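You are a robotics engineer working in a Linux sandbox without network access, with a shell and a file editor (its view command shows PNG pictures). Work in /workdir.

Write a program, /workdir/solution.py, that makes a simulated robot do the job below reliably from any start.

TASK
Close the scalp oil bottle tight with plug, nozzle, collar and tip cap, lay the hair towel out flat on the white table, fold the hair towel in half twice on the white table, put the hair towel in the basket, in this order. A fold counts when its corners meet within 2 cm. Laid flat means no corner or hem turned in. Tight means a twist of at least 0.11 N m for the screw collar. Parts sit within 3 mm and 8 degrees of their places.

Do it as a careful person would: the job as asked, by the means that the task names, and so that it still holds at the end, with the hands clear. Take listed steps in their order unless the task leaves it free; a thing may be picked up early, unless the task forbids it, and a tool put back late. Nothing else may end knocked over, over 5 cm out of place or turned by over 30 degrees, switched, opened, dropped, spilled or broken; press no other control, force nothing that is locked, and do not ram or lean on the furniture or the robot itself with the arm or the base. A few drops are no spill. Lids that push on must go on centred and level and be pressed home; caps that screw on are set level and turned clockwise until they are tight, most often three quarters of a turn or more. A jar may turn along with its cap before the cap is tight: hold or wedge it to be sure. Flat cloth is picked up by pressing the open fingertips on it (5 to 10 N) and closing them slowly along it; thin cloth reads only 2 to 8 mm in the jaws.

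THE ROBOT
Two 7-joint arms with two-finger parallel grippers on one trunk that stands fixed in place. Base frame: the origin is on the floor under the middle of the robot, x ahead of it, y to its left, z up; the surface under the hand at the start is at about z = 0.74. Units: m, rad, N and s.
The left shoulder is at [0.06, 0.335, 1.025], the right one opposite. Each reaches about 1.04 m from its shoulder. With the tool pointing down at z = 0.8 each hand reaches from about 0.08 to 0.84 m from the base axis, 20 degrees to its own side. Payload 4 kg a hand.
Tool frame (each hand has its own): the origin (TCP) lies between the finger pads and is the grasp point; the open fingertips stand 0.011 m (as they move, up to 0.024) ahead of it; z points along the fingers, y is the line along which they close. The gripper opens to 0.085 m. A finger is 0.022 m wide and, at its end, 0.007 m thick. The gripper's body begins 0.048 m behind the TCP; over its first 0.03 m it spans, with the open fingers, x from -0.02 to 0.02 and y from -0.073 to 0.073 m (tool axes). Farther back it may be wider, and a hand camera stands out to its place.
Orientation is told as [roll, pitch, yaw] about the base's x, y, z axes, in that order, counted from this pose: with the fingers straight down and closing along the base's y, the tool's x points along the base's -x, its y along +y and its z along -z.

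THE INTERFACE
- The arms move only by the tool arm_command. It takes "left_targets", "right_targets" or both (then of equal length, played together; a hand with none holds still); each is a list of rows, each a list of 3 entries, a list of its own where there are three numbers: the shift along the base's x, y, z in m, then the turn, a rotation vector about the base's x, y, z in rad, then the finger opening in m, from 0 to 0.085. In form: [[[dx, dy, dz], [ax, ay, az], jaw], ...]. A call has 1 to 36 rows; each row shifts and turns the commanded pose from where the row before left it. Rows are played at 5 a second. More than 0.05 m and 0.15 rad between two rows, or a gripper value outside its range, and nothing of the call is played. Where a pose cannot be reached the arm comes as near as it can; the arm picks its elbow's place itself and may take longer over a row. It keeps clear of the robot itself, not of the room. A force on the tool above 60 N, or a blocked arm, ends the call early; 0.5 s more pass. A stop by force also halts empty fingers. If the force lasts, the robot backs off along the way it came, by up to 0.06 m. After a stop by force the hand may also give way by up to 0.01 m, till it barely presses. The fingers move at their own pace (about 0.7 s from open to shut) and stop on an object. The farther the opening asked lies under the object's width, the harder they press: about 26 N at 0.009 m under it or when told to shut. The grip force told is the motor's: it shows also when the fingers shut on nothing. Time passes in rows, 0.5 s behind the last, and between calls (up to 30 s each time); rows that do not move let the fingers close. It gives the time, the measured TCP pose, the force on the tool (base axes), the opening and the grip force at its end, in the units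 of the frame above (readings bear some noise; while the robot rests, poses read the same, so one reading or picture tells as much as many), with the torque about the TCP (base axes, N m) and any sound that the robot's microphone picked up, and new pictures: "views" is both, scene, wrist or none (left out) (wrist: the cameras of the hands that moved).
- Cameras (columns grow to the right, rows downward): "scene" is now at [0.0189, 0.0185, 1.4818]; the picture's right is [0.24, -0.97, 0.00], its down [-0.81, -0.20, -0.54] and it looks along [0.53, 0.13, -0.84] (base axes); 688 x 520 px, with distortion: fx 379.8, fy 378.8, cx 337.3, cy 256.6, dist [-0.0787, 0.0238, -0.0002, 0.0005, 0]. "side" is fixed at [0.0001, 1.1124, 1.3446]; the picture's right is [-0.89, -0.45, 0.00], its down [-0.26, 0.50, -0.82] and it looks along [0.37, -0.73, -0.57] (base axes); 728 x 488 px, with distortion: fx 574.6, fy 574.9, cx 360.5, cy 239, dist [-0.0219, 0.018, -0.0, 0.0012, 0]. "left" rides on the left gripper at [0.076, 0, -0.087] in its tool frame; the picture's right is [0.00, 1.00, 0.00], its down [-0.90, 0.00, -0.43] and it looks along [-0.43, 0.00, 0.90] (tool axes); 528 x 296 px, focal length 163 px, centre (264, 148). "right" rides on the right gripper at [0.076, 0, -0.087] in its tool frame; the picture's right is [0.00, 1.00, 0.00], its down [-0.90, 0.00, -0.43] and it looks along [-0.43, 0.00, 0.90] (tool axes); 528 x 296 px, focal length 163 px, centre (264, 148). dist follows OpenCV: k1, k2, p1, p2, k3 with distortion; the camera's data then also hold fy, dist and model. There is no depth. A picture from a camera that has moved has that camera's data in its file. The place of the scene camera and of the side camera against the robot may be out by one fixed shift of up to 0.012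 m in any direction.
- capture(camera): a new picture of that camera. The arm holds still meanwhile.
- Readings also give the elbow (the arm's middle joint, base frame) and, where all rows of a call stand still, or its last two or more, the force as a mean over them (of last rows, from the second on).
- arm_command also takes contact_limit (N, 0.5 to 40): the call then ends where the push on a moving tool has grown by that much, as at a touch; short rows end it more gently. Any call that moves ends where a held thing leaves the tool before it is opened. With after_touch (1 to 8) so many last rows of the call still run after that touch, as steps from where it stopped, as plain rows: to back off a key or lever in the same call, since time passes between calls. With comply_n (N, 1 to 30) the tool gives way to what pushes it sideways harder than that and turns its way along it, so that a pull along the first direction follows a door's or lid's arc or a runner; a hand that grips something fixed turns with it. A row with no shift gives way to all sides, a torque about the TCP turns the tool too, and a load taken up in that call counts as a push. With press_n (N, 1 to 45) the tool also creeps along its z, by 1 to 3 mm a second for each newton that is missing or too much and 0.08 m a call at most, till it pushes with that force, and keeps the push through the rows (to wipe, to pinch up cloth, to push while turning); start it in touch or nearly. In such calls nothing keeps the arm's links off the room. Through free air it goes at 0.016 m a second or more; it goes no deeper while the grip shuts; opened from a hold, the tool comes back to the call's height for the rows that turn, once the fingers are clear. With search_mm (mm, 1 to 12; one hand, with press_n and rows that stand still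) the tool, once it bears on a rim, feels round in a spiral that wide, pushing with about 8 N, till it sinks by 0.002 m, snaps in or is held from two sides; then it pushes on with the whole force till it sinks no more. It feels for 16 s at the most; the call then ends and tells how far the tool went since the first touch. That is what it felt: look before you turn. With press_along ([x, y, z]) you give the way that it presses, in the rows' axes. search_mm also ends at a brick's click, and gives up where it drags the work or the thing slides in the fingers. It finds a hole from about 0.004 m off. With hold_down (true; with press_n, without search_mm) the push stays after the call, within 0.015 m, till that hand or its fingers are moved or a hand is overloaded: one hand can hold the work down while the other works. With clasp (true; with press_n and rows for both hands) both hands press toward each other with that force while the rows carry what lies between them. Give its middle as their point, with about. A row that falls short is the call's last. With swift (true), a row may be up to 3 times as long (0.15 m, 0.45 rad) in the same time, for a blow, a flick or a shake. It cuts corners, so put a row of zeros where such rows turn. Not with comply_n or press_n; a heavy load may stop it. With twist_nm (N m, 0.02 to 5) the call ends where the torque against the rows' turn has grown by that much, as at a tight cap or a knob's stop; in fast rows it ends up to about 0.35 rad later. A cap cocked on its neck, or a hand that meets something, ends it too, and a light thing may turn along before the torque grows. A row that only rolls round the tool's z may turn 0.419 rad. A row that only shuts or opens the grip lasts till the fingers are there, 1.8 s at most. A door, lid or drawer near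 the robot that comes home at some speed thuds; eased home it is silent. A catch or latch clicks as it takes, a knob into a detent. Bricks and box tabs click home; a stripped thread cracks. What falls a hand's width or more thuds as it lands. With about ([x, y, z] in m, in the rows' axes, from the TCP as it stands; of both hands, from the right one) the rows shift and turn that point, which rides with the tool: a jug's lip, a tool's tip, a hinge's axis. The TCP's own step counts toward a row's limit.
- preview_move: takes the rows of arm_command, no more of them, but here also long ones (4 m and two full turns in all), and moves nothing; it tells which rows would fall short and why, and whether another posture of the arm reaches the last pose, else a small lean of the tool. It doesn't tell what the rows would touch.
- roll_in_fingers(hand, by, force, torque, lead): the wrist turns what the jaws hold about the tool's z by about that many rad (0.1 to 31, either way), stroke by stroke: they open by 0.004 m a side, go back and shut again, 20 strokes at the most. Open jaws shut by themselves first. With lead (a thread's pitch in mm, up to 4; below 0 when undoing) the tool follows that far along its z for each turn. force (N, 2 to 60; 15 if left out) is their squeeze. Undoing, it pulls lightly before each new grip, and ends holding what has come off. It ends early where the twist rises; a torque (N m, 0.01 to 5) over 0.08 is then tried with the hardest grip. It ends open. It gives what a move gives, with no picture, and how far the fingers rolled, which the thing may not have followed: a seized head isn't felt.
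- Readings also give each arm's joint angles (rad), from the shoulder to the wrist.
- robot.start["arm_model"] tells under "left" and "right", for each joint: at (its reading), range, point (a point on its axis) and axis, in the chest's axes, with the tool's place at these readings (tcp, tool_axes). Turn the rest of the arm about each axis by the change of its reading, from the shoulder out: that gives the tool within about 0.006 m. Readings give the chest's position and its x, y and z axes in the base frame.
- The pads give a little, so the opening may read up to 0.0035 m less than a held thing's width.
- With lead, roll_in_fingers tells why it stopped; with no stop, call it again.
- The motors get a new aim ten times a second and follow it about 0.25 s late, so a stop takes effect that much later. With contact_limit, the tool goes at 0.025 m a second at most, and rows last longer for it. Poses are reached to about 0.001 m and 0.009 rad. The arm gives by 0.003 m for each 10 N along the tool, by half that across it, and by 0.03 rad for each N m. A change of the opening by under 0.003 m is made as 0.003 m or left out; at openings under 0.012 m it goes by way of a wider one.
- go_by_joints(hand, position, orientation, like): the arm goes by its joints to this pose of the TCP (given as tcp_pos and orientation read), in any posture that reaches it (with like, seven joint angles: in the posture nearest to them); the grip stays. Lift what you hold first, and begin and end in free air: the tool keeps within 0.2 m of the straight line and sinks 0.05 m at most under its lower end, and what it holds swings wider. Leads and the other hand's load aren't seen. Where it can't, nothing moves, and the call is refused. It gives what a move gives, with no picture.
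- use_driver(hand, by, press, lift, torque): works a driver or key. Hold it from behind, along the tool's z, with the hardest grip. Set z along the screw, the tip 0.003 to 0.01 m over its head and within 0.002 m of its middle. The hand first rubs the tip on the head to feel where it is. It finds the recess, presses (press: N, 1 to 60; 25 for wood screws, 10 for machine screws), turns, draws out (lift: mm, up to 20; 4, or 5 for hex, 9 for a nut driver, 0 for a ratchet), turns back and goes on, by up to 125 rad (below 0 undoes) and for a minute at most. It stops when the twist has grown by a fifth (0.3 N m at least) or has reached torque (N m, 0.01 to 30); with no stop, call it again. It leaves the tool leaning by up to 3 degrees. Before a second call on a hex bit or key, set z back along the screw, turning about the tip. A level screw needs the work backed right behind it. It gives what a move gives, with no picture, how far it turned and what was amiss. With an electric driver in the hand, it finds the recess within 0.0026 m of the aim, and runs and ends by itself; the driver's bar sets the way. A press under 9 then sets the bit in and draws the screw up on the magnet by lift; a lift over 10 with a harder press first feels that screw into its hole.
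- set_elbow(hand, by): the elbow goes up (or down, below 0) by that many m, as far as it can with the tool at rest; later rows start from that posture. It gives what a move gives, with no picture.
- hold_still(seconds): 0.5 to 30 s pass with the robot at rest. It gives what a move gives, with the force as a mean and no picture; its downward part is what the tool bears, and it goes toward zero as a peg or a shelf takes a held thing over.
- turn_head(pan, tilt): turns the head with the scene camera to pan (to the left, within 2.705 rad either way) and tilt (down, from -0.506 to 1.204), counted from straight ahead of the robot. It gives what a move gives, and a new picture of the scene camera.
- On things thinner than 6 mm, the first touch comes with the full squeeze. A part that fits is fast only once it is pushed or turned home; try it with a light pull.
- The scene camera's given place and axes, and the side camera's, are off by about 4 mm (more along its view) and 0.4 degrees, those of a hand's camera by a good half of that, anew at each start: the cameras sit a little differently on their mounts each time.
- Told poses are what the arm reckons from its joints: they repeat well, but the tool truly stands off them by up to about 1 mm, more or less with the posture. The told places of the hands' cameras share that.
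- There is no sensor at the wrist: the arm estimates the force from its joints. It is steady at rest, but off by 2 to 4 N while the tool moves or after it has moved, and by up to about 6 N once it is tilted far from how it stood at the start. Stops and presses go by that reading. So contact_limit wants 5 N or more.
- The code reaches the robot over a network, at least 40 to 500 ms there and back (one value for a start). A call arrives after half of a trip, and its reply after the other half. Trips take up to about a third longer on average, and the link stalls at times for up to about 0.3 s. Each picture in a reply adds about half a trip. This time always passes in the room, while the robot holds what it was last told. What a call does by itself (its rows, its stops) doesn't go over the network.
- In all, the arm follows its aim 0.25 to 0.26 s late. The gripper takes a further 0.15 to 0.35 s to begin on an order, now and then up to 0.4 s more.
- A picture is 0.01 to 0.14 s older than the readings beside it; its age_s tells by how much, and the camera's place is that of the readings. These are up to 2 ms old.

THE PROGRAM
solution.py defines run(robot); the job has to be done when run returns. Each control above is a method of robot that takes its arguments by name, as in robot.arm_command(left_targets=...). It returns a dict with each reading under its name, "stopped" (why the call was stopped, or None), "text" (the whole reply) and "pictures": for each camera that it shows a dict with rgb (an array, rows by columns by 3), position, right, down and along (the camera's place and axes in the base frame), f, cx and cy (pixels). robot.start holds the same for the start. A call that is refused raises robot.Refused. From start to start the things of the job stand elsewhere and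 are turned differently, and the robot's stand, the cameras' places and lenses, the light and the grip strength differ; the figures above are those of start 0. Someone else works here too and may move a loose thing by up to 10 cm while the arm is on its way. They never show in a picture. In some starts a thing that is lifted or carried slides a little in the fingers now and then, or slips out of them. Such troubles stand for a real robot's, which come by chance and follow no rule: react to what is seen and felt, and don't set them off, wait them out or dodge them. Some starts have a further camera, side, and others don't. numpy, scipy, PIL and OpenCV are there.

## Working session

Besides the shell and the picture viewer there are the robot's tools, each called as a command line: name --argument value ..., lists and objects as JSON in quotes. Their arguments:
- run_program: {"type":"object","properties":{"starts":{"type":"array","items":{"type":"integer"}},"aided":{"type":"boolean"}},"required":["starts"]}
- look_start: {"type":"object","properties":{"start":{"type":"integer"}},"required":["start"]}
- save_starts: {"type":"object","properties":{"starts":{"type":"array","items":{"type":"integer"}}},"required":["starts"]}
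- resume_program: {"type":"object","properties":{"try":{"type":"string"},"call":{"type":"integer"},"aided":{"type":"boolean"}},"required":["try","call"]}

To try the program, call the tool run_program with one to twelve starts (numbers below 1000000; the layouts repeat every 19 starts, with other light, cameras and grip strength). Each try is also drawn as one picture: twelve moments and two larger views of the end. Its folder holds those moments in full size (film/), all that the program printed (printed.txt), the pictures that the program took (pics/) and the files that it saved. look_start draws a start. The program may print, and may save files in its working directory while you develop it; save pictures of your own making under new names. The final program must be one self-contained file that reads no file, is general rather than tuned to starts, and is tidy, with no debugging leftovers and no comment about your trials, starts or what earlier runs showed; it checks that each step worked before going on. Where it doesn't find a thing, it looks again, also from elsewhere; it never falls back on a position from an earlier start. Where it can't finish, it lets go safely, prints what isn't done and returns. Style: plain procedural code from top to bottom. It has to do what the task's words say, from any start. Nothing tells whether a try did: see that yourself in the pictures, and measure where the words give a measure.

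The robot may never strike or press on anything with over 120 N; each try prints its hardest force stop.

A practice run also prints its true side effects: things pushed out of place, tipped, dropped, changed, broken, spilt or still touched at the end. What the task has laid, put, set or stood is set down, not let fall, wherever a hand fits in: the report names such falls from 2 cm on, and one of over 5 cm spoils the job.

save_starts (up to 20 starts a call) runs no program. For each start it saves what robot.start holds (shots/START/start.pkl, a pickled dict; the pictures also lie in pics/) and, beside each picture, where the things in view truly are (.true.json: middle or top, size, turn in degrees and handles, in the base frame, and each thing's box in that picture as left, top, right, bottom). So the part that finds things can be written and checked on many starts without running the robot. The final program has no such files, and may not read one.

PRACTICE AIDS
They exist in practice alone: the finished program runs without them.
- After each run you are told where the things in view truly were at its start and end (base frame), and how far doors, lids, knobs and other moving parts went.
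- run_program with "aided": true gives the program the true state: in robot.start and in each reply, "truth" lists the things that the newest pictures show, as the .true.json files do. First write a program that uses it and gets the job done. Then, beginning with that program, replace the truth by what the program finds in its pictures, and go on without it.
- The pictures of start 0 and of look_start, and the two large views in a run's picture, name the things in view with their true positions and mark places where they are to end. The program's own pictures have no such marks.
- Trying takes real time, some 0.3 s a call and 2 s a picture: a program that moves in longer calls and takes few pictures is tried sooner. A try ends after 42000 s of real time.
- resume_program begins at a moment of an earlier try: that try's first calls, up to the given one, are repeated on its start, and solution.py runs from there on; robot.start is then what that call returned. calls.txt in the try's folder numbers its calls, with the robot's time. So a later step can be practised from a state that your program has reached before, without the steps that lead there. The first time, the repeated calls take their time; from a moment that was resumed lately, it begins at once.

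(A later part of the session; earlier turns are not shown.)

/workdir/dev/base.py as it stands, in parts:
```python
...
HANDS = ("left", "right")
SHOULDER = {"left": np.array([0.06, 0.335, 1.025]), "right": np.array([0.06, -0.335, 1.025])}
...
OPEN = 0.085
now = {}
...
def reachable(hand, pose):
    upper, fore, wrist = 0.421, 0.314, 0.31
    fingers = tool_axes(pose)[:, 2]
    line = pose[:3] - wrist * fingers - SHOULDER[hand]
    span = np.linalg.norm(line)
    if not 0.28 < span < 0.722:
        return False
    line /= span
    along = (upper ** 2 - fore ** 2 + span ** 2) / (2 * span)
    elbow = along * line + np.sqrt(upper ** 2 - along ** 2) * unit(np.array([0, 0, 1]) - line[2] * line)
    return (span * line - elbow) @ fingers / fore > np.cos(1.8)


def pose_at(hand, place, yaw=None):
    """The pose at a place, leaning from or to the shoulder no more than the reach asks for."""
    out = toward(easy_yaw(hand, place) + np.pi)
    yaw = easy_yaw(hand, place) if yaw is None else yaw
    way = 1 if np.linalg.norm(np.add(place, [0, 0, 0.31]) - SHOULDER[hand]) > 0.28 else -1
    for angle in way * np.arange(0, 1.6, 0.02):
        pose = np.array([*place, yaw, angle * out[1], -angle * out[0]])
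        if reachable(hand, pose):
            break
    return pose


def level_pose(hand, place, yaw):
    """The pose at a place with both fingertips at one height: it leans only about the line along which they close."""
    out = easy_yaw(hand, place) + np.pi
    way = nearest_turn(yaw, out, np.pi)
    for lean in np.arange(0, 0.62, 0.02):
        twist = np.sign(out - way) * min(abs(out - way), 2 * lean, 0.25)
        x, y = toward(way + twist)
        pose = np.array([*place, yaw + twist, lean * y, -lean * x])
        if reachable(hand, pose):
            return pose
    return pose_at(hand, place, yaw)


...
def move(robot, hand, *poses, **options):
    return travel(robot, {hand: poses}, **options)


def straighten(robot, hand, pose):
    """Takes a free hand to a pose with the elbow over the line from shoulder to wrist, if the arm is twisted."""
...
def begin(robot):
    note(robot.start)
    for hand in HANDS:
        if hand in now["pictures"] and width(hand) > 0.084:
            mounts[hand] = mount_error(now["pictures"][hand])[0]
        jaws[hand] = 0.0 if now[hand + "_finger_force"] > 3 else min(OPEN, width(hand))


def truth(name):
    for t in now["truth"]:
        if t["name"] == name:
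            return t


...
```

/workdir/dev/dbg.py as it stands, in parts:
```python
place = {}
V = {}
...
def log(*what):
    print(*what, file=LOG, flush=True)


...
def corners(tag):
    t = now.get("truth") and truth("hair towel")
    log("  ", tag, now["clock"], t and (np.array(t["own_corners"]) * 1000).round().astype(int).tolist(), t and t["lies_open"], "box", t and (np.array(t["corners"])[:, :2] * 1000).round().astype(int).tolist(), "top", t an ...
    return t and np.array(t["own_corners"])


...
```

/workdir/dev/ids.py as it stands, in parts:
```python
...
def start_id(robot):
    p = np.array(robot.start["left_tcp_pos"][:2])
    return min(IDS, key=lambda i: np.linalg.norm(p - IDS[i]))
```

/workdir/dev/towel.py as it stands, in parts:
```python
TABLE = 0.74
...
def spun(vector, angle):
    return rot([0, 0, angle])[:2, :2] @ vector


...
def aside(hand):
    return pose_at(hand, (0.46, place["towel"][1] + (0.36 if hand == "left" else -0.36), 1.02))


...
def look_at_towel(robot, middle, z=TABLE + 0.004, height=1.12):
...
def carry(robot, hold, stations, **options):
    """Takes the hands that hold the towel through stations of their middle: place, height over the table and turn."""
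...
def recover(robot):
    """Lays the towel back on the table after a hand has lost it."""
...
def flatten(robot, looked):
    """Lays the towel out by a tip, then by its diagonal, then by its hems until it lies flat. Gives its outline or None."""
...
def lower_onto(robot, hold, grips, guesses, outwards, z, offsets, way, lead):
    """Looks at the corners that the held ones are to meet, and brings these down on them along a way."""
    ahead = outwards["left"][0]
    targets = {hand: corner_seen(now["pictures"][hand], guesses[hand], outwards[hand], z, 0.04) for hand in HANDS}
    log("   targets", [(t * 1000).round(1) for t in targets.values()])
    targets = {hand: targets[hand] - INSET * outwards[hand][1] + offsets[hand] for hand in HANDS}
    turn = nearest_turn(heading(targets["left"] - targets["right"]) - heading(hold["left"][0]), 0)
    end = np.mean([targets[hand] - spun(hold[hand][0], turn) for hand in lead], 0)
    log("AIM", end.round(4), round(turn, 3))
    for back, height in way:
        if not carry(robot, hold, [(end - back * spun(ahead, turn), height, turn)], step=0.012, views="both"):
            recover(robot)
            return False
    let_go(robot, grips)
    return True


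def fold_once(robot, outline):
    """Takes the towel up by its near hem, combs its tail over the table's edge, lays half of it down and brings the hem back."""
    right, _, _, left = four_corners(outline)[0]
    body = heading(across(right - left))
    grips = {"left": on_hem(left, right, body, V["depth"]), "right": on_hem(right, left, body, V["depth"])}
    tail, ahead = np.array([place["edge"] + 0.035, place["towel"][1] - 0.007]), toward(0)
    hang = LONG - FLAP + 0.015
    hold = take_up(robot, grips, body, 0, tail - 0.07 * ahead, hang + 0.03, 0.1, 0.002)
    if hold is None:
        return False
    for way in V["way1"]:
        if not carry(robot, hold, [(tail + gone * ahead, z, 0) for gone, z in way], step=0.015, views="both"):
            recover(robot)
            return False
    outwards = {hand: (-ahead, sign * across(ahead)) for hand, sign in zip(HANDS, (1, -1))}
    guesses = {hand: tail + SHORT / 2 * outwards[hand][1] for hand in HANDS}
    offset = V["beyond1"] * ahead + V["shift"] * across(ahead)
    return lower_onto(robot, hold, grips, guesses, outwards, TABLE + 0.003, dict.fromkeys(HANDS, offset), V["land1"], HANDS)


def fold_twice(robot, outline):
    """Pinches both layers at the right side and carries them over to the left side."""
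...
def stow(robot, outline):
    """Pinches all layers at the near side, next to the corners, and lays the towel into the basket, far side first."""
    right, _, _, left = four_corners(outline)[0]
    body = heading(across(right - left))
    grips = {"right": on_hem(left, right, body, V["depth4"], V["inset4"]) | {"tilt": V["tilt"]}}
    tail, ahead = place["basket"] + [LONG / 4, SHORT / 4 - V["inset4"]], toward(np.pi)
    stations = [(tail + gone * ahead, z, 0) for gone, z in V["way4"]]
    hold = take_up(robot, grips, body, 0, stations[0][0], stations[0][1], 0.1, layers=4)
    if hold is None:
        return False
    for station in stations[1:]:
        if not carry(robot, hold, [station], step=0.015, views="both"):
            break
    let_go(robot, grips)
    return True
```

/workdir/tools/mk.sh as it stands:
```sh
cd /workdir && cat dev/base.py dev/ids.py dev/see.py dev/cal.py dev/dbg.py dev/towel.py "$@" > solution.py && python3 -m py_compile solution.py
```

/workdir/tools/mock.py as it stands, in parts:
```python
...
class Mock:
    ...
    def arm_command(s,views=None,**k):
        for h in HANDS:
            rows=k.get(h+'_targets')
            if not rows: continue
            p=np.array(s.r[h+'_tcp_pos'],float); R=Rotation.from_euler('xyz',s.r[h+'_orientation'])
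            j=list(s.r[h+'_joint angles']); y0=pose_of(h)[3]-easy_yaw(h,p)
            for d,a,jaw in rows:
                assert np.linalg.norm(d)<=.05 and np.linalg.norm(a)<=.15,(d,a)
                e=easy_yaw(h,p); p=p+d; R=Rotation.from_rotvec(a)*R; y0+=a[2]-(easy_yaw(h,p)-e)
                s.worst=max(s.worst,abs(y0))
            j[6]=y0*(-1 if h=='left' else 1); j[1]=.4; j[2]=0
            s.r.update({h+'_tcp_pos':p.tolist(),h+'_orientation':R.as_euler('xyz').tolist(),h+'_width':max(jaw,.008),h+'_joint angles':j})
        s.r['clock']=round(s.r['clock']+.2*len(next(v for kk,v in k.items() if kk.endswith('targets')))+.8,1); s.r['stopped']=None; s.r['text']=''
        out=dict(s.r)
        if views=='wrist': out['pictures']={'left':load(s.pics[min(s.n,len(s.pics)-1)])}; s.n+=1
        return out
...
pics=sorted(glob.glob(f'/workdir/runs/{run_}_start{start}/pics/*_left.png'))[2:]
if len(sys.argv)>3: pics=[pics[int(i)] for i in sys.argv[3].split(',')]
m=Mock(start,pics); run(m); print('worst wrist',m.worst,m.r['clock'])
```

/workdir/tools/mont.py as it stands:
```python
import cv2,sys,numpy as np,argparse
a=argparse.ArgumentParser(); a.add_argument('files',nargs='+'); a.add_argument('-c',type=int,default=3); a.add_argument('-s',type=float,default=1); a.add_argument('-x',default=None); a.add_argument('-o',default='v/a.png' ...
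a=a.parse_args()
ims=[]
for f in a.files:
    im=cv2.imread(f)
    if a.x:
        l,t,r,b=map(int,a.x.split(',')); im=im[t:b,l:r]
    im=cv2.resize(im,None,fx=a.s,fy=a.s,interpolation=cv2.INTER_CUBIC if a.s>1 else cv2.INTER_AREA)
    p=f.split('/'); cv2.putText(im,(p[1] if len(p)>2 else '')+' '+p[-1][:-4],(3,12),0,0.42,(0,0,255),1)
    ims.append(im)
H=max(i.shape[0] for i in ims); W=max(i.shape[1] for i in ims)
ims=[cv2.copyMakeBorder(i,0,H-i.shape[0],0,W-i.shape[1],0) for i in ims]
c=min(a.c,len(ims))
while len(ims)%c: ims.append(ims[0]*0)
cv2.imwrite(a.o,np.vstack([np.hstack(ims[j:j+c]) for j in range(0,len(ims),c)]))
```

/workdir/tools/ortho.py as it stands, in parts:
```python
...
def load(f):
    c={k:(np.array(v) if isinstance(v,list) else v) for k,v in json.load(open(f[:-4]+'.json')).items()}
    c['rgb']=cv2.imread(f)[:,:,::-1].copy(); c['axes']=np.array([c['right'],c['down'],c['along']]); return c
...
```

```bash
cd /workdir && cut -c1-220 runs/032_start6/log.txt; python3 tools/mont.py $(ls runs/032_start6/pics/*_right.png | tail -n 7) -c 3 -s 0.8
```

```text
START {'left': array([ 1.13188657e-03, -2.00577872e-05,  2.77260887e-03]), 'right': array([ 0.00259126, -0.00178564, -0.00117851])}
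   closer right [335.6 277.2] [-1.5 -0.4]
pinched t 234.2 r 382 r [0.366, 0.2, 0.772, -1.645, 0.003, -0.179] F [4.9, -0.7, 18.4] w 0.0175 36.2
carry [([0.349, 0.194, 0.782, -1.636, -0.014, 0.024], 0.0137, [0.8, 1.1, 2.6])]
carry [([0.619, -0.192, 1.015, -1.581, 0.002, -0.0], 0.0133, [-1.0, 0.7, 0.5])]
   hang 242.7 [[596, -147, 1031], [579, -133, 1001], [589, -143, 988], [632, -142, 1049]] 0.08 box [[583, -124], [593, -261], [666, -233], [639, -111]] top 1.049
carry [([0.616, -0.191, 0.954, -1.573, 0.0, 0.0], 0.0133, [0.1, 0.6, 0.3])]
   carried 244.2 [[592, -146, 970], [575, -133, 940], [586, -143, 927], [629, -142, 989]] 0.07 box [[575, -133], [581, -252], [656, -243], [644, -117]] top 0.989
carry [([0.578, -0.192, 0.916, -1.578, 0.0, 0.0], 0.0133, [0.3, 0.8, -0.3])]
   carried 245.9 [[554, -146, 931], [537, -132, 902], [548, -143, 889], [590, -142, 950]] 0.11 box [[537, -132], [542, -253], [638, -255], [644, -114]] top 0.95
carry [([0.498, -0.192, 0.84, -1.576, 0.0, 0.0], 0.0133, [0.8, 0.2, 0.3])]
   carried 248.3 [[474, -147, 854], [458, -132, 826], [468, -143, 813], [520, -148, 877]] 0.2 box [[458, -132], [461, -254], [638, -256], [639, -115]] top 0.877
carry [([0.454, -0.192, 0.8, -1.576, -0.0, -0.001], 0.0133, [0.0, 0.1, 0.7])]
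   carried 249.8 [[429, -147, 815], [412, -132, 786], [423, -143, 774], [474, -148, 838]] 0.23 box [[412, -132], [415, -253], [624, -254], [612, -112]] top 0.838
carry [([0.433, -0.192, 0.79, -1.578, -0.0, -0.003], 0.0133, [1.0, -0.2, 1.3])]
   carried 251.0 [[408, -148, 805], [392, -133, 777], [402, -144, 764], [457, -151, 829]] 0.24 box [[392, -133], [395, -253], [609, -252], [594, -111]] top 0.829
STOWED 254.2
   END 257.2 [[373, -133, 758], [380, -114, 748], [370, -136, 747], [374, -140, 764]] 0.27 box [[380, -114], [388, -272], [609, -252], [595, -110]] top 0.783
```

View /workdir/v/a.png

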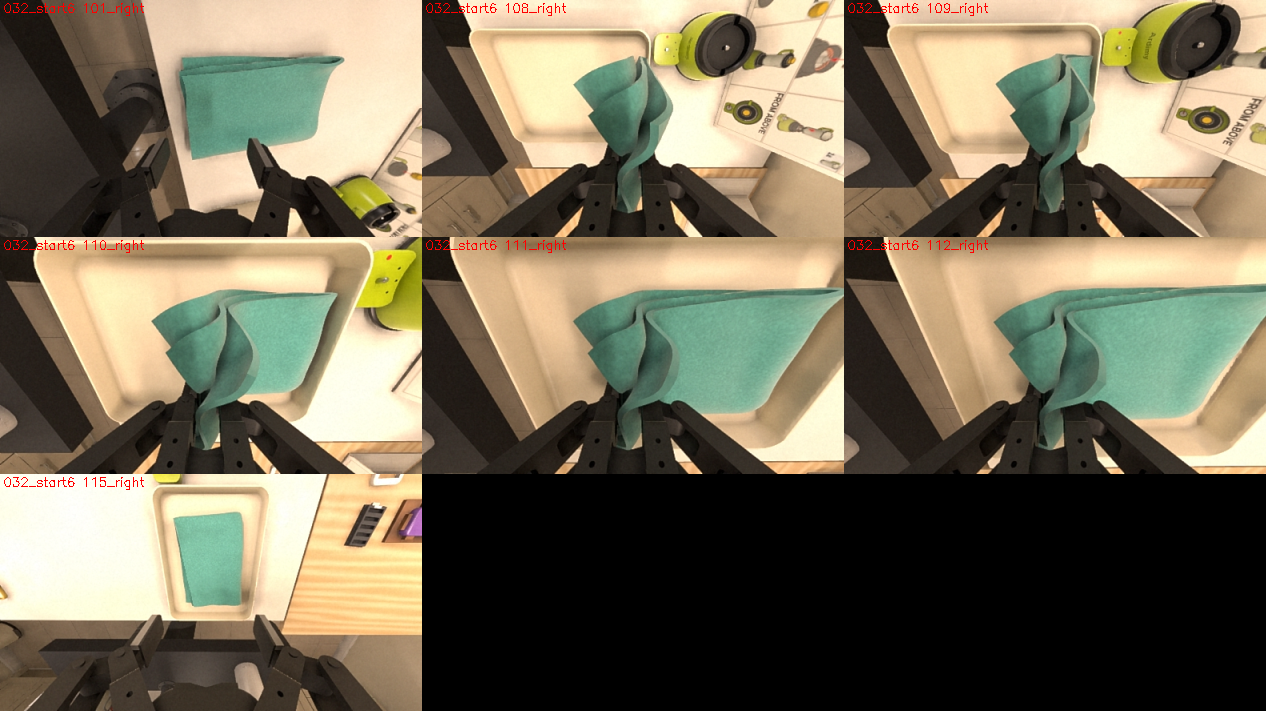

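```bash
cd /workdir
grep -h "pinched\|ACTION\|MISSED" runs/029_start2/log.txt runs/029_start7/log.txt | cut -c1-150 | awk '/ACTION hem/||/ l \[0\.[23]/||/MISSED/' | head -40; cat dev/r1.py; python3 - <<'E'
import pickle
s=pickle.load(open('/workdir/shots/2/start.pkl','rb'))
for j in s['arm_model']['left'] if isinstance(s['arm_model']['left'],list) else [s['arm_model']['left']]: print(j)
E
```

```text
pinched t 16.9 r 114 l [0.375, 0.241, 0.767, -4.185, -0.0, -0.012] F [0.2, -3.9, 8.0] w 0.0068 23.2
ACTION hem 0.0 False 0.083 [1.67, 0.73]
pinched t 91.4 r 932 l [0.351, 0.247, 0.768, -1.656, -0.0, -0.002] F [1.1, -2.6, 5.9] w 0.0052 17.7
ACTION hem -1.6 True 0.027 [1.79, 1.72]
ACTION hem 0.0 True 0.018 [1.56, 1.71]
pinched t 166.8 r 1930 l [0.328, 0.33, 0.768, -1.586, 0.005, 0.04] F [0.2, -4.2, 9.0] w 0.0044 36.9
ACTION hem -1.6 True 0.018 [1.7, 1.59]
ACTION hem 0.0 False 0.059 [1.61, 0.64]
pinched t 271.9 r 3319 l [0.355, 0.28, 0.768, -1.737, -0.004, -0.011] F [-0.1, -1.9, 8.2] w 0.0068 22.3
ACTION hem -1.6 True 0.019 [1.68, 1.73]
pinched t 21.3 r 158 l [0.372, 0.191, 0.768, -4.154, -0.001, -0.011] F [2.3, -1.4, 9.1] w 0.006 34.0
ACTION hem 0.0 False 0.085 [1.7, 0.87]
pinched t 163.0 r 1854 l [0.341, 0.194, 0.767, -1.665, 0.002, -0.004] F [0.5, 1.8, 9.1] w 0.0048 43.7
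ACTION hem -1.6 True 0.019 [1.77, 1.63]


def run(robot):
    begin(robot)
    sid = start_id(robot)
    k = [0, 1, 2, 3, 4, 5, 6, 7, 10, 14, 15, 17].index(sid)
    V.update(actions=9, depth=[0.013, 0.019, 0.025][k % 3], depth2=[0.015, 0.024][k % 2], kind="lay" if k in (3, 4, 8, 9) else "over", short1=[0.045, 0.06][k // 2 % 2],
             shift=[0.0, 0.015, 0.015, 0.008][k % 4], short2=[0.05, 0.07][k // 6], nose=0.022, high=[0.84, 0.88][k // 3 % 2])
    log("START", sid, V)
    heap = np.array(truth("hair towel")["centre"][:2])
    T = heap + [0.136, 0.008]
    place.update(towel=T + [-0.095, -0.033], heap=heap, basket=np.array(truth("basket")["centre"][:2]))
    for hand in HANDS:
        straighten(robot, hand, aside(hand))
    outline = flatten(robot)
    if outline is None:
        return
    log("FLAT", now["clock"])
    if not fold_once(robot, outline):
        return
    outline = look_at_towel(robot, place["towel"] - [0.09, 0.0], TABLE + 0.012, 1.05)
    log("FOLD1", now["clock"])
    if not fold_twice(robot, outline):
        return
    outline = look_at_towel(robot, place["towel"] + [-0.09, 0.06], TABLE + 0.022, 1.0)
    log("FOLD2", now["clock"])
    move(robot, "left", aside("left"))
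    stow(robot, outline)
    log("STOWED", now["clock"])
    move(robot, "right", pose_at("right", (*place["basket"], 1.0), -np.pi), jaw=OPEN, views="both")
    corners("END")
{'at': [-0.0843, 0.0459, 0.27245, 1.55073, -0.01326, 1.54636, -2.78467], 'range': [[-3.05433, 3.05433], [-2.19911, 2.19911], [-3.05433, 3.05433], [0.03491, 2.53073], [-3.05433, 3.05433], [-2.04204, 2.04204], [-3.05433, 3.05433]], 'point': [[0.06, 0.33, -0.1284], [0.0595, 0.3354, 0.0], [0.0686, 0.3425, 0.2102], [0.0805, 0.3374, 0.4202], [0.2779, 0.4042, 0.4151], [0.3772, 0.441, 0.4126], [0.3774, 0.4407, 0.2451]], 'axis': [[0.0, 0.0, -1.0], [-0.0842, 0.9964, 0.0], [0.0457, 0.0039, 0.9989], [-0.349, 0.9371, 0.0123], [0.9368, 0.3492, -0.0241], [-0.3493, 0.937, -0.0009], [0.0006, -0.0007, -1.0]], 'slides': [False, False, False, False, False, False, False], 'tcp': [0.3775, 0.4406, 0.1031], 'tool_axes': [[-1.0, 0.0002, -0.0006], [0.0002, 1.0, -0.0007], [0.0006, -0.0007, -1.0]]}
```

```bash
cd /workdir && python3 - <<'E'
s=open('dev/base.py').read()
s=s.replace("if not 0.28 < span < 0.722:","if not 0.252 < span < 0.722:").replace("- SHOULDER[hand]) > 0.28 else -1","- SHOULDER[hand]) > 0.26 else -1")
s=s.replace('''    for lean in np.arange(0, 0.62, 0.02):
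        twist = np.sign(out - way) * min(abs(out - way), 2 * lean, 0.25)''','''    for lean in sorted(np.arange(-0.3, 0.62, 0.02), key=abs):
        twist = np.sign(out - way) * np.clip(2 * lean, 0, min(abs(out - way), 0.25))''')
open('dev/base.py','w').write(s)
s=open('dev/towel.py').read()
s=s.replace('''np.array([place["edge"] + 0.035, place["towel"][1] - 0.007])''','''np.array([place["edge"] + 0.05, place["towel"][1] - 0.007])''')
s=s.replace("tail - 0.07 * ahead, hang + 0.03","tail - 0.085 * ahead, hang + 0.03")
open('dev/towel.py','w').write(s)
E
cat > dev/r1.py <<'E'


def run(robot):
    begin(robot)
    sid = start_id(robot)
    k = [0, 1, 2, 3, 4, 5, 6, 7, 10, 14, 15, 17].index(sid)
    V.update(actions=9, depth=0.010, low=0.035, shift=[0.004, 0.008][k % 2], beyond1=0.033, jaw2=0.07, depth2=(0.018, 0.018), beyond2=[(0.04, 0.044), (0.046, 0.051)][k // 2 % 2],
             way1=[[(-0.085, 0.41), (0.06, 0.41), (0.269, 0.2), (0.184, 0.175)]], land1=[(0.075, 0.13), (0.03, 0.075), (0.0, 0.045)],
             way2=[[(0.03, 0.075), (0.115, 0.125)]], land2=[(0.042, 0.105), (0.012, 0.072), (0.0, 0.06)],
             jaw4=0.075, press4=15, tilt=0.15, depth4=[0.016, 0.02, 0.024][k % 3], inset4=0.075, way4=[(-0.012, 0.275), (-0.008, 0.215), (0.03, 0.175), (0.11, 0.1), (0.155, 0.06), (0.175, 0.05)])
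    log("START", sid, V["shift"], V["beyond2"], V["depth4"])
    heap = np.array(truth("hair towel")["centre"][:2])
    T = heap + [0.136, 0.008]
    place.update(towel=T + [-0.11, -0.033], edge=T[0] - 0.35, basket=np.array(truth("basket")["centre"][:2]))
    for hand in HANDS:
        straighten(robot, hand, aside(hand))
    outline = flatten(robot, heap)
    if outline is None:
        return
    log("FLAT", now["clock"])
    if not fold_once(robot, outline):
        return
    outline = look_at_towel(robot, place["towel"] - [0.08, 0.0], TABLE + 0.008, 1.02)
    log("FOLD1", now["clock"])
    if not fold_twice(robot, outline):
        return
    outline = look_at_towel(robot, place["towel"] + [-0.08, 0.07], TABLE + 0.012, 0.98)
    log("FOLD2", now["clock"])
    move(robot, "left", aside("left"))
    stow(robot, outline)
    log("STOWED", now["clock"])
    move(robot, "right", pose_at("right", (*place["basket"], 1.0), -np.pi), jaw=OPEN, views="both")
    corners("END")
E
python3 - <<'E'
s=open('/workdir/dev/towel.py').read()
s=s.replace('''    for back, height in way:
        if not carry(robot, hold, [(end - back * spun(ahead, turn), height, turn)], step=0.012, views="both"):
            recover(robot)
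            return False
''','''    if not carry(robot, hold, [(end - back * spun(ahead, turn), height, turn) for back, height in way], step=0.012, views="wrist"):
        recover(robot)
        return False
''')
s=s.replace('''    for station in stations[1:]:
        if not carry(robot, hold, [station], step=0.015, views="both"):
            break
''','''    carry(robot, hold, stations[1:], step=0.015, views="wrist")
''')
s=s.replace('step=0.015, views="both"','step=0.015, views="wrist"')
open('/workdir/dev/towel.py','w').write(s)
s=open('/workdir/tools/mock.py').read()
s=s.replace("""out['pictures']={'left':load(s.pics[min(s.n,len(s.pics)-1)])}; s.n+=1""","""
            look=abs(out['left_tcp_pos'][2]-1.05)<.08 and 'left_targets' in k and 'right_targets' in k and k['left_targets'][-1][2]==OPEN
            s.n+=look; out['pictures']={h:load(s.pics[min(s.n-1,len(s.pics)-1)]) for h in HANDS}""")
s=s.replace("if len(sys.argv)>3: pics=[pics[int(i)] for i in sys.argv[3].split(',')]","if len(sys.argv)>3: pics=['/workdir/runs/'+p for p in sys.argv[3:]]")
open('/workdir/tools/mock.py','w').write(s)
E
sh tools/mk.sh dev/r1.py; L=$(ls runs/029_start6/pics/*_left.png | sed -n '3,7p' | sed 's/runs\///'); echo $L; python3 tools/mock.py 029 6 $L 030_start6/pics/079_left.png 031_start6/pics/095_left.png; grep -c . /tmp/mock/log.txt; grep "ACTION\|FLAT\|FOLD\|STOW\|MISS" /tmp/mock/log.txt
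```

```text
029_start6/pics/018_left.png 029_start6/pics/032_left.png 029_start6/pics/048_left.png 029_start6/pics/061_left.png
worst wrist 3.4120076821300573 187.2
78
ACTION hem 0.0 False 0.124 0.112 [1.68, 1.81]
ACTION diagonal
ACTION hem -1.6 True 0.025 -0.002 [1.8, 1.72]
FLAT 95.2
FOLD1 131.2
FOLD2 156.8
STOWED 184.0
```

```bash
cd /workdir && sed -i 's/^            j\[6\]=y0/            if abs(y0)>2.6: print("wrist",h,round(y0,2),s.r["clock"],p.round(2))\n            j[6]=y0/' tools/mock.py; L=$(ls runs/029_start6/pics/*_left.png | sed -n '2,7p' | sed 's/runs\///'); python3 tools/mock.py 029 6 $L 030_start6/pics/079_left.png 031_start6/pics/095_left.png; grep "ACTION\|FLAT\|FOLD\|STOW\|MISS" /tmp/mock/log.txt; ls runs/029_start6/pics/*_left.png | tr '\n' ' '
```

```text
worst wrist 2.668236611754878 225.0
ACTION tip
ACTION diagonal
ACTION hem 0.0 False 0.069 0.017 [1.7, 0.63]
ACTION hem -1.6 True 0.025 -0.002 [1.8, 1.72]
FLAT 133.0
FOLD1 169.0
FOLD2 194.6
STOWED 221.8
runs/029_start6/pics/000_left.png runs/029_start6/pics/001_left.png runs/029_start6/pics/018_left.png runs/029_start6/pics/032_left.png runs/029_start6/pics/048_left.png runs/029_start6/pics/061_left.png 
```

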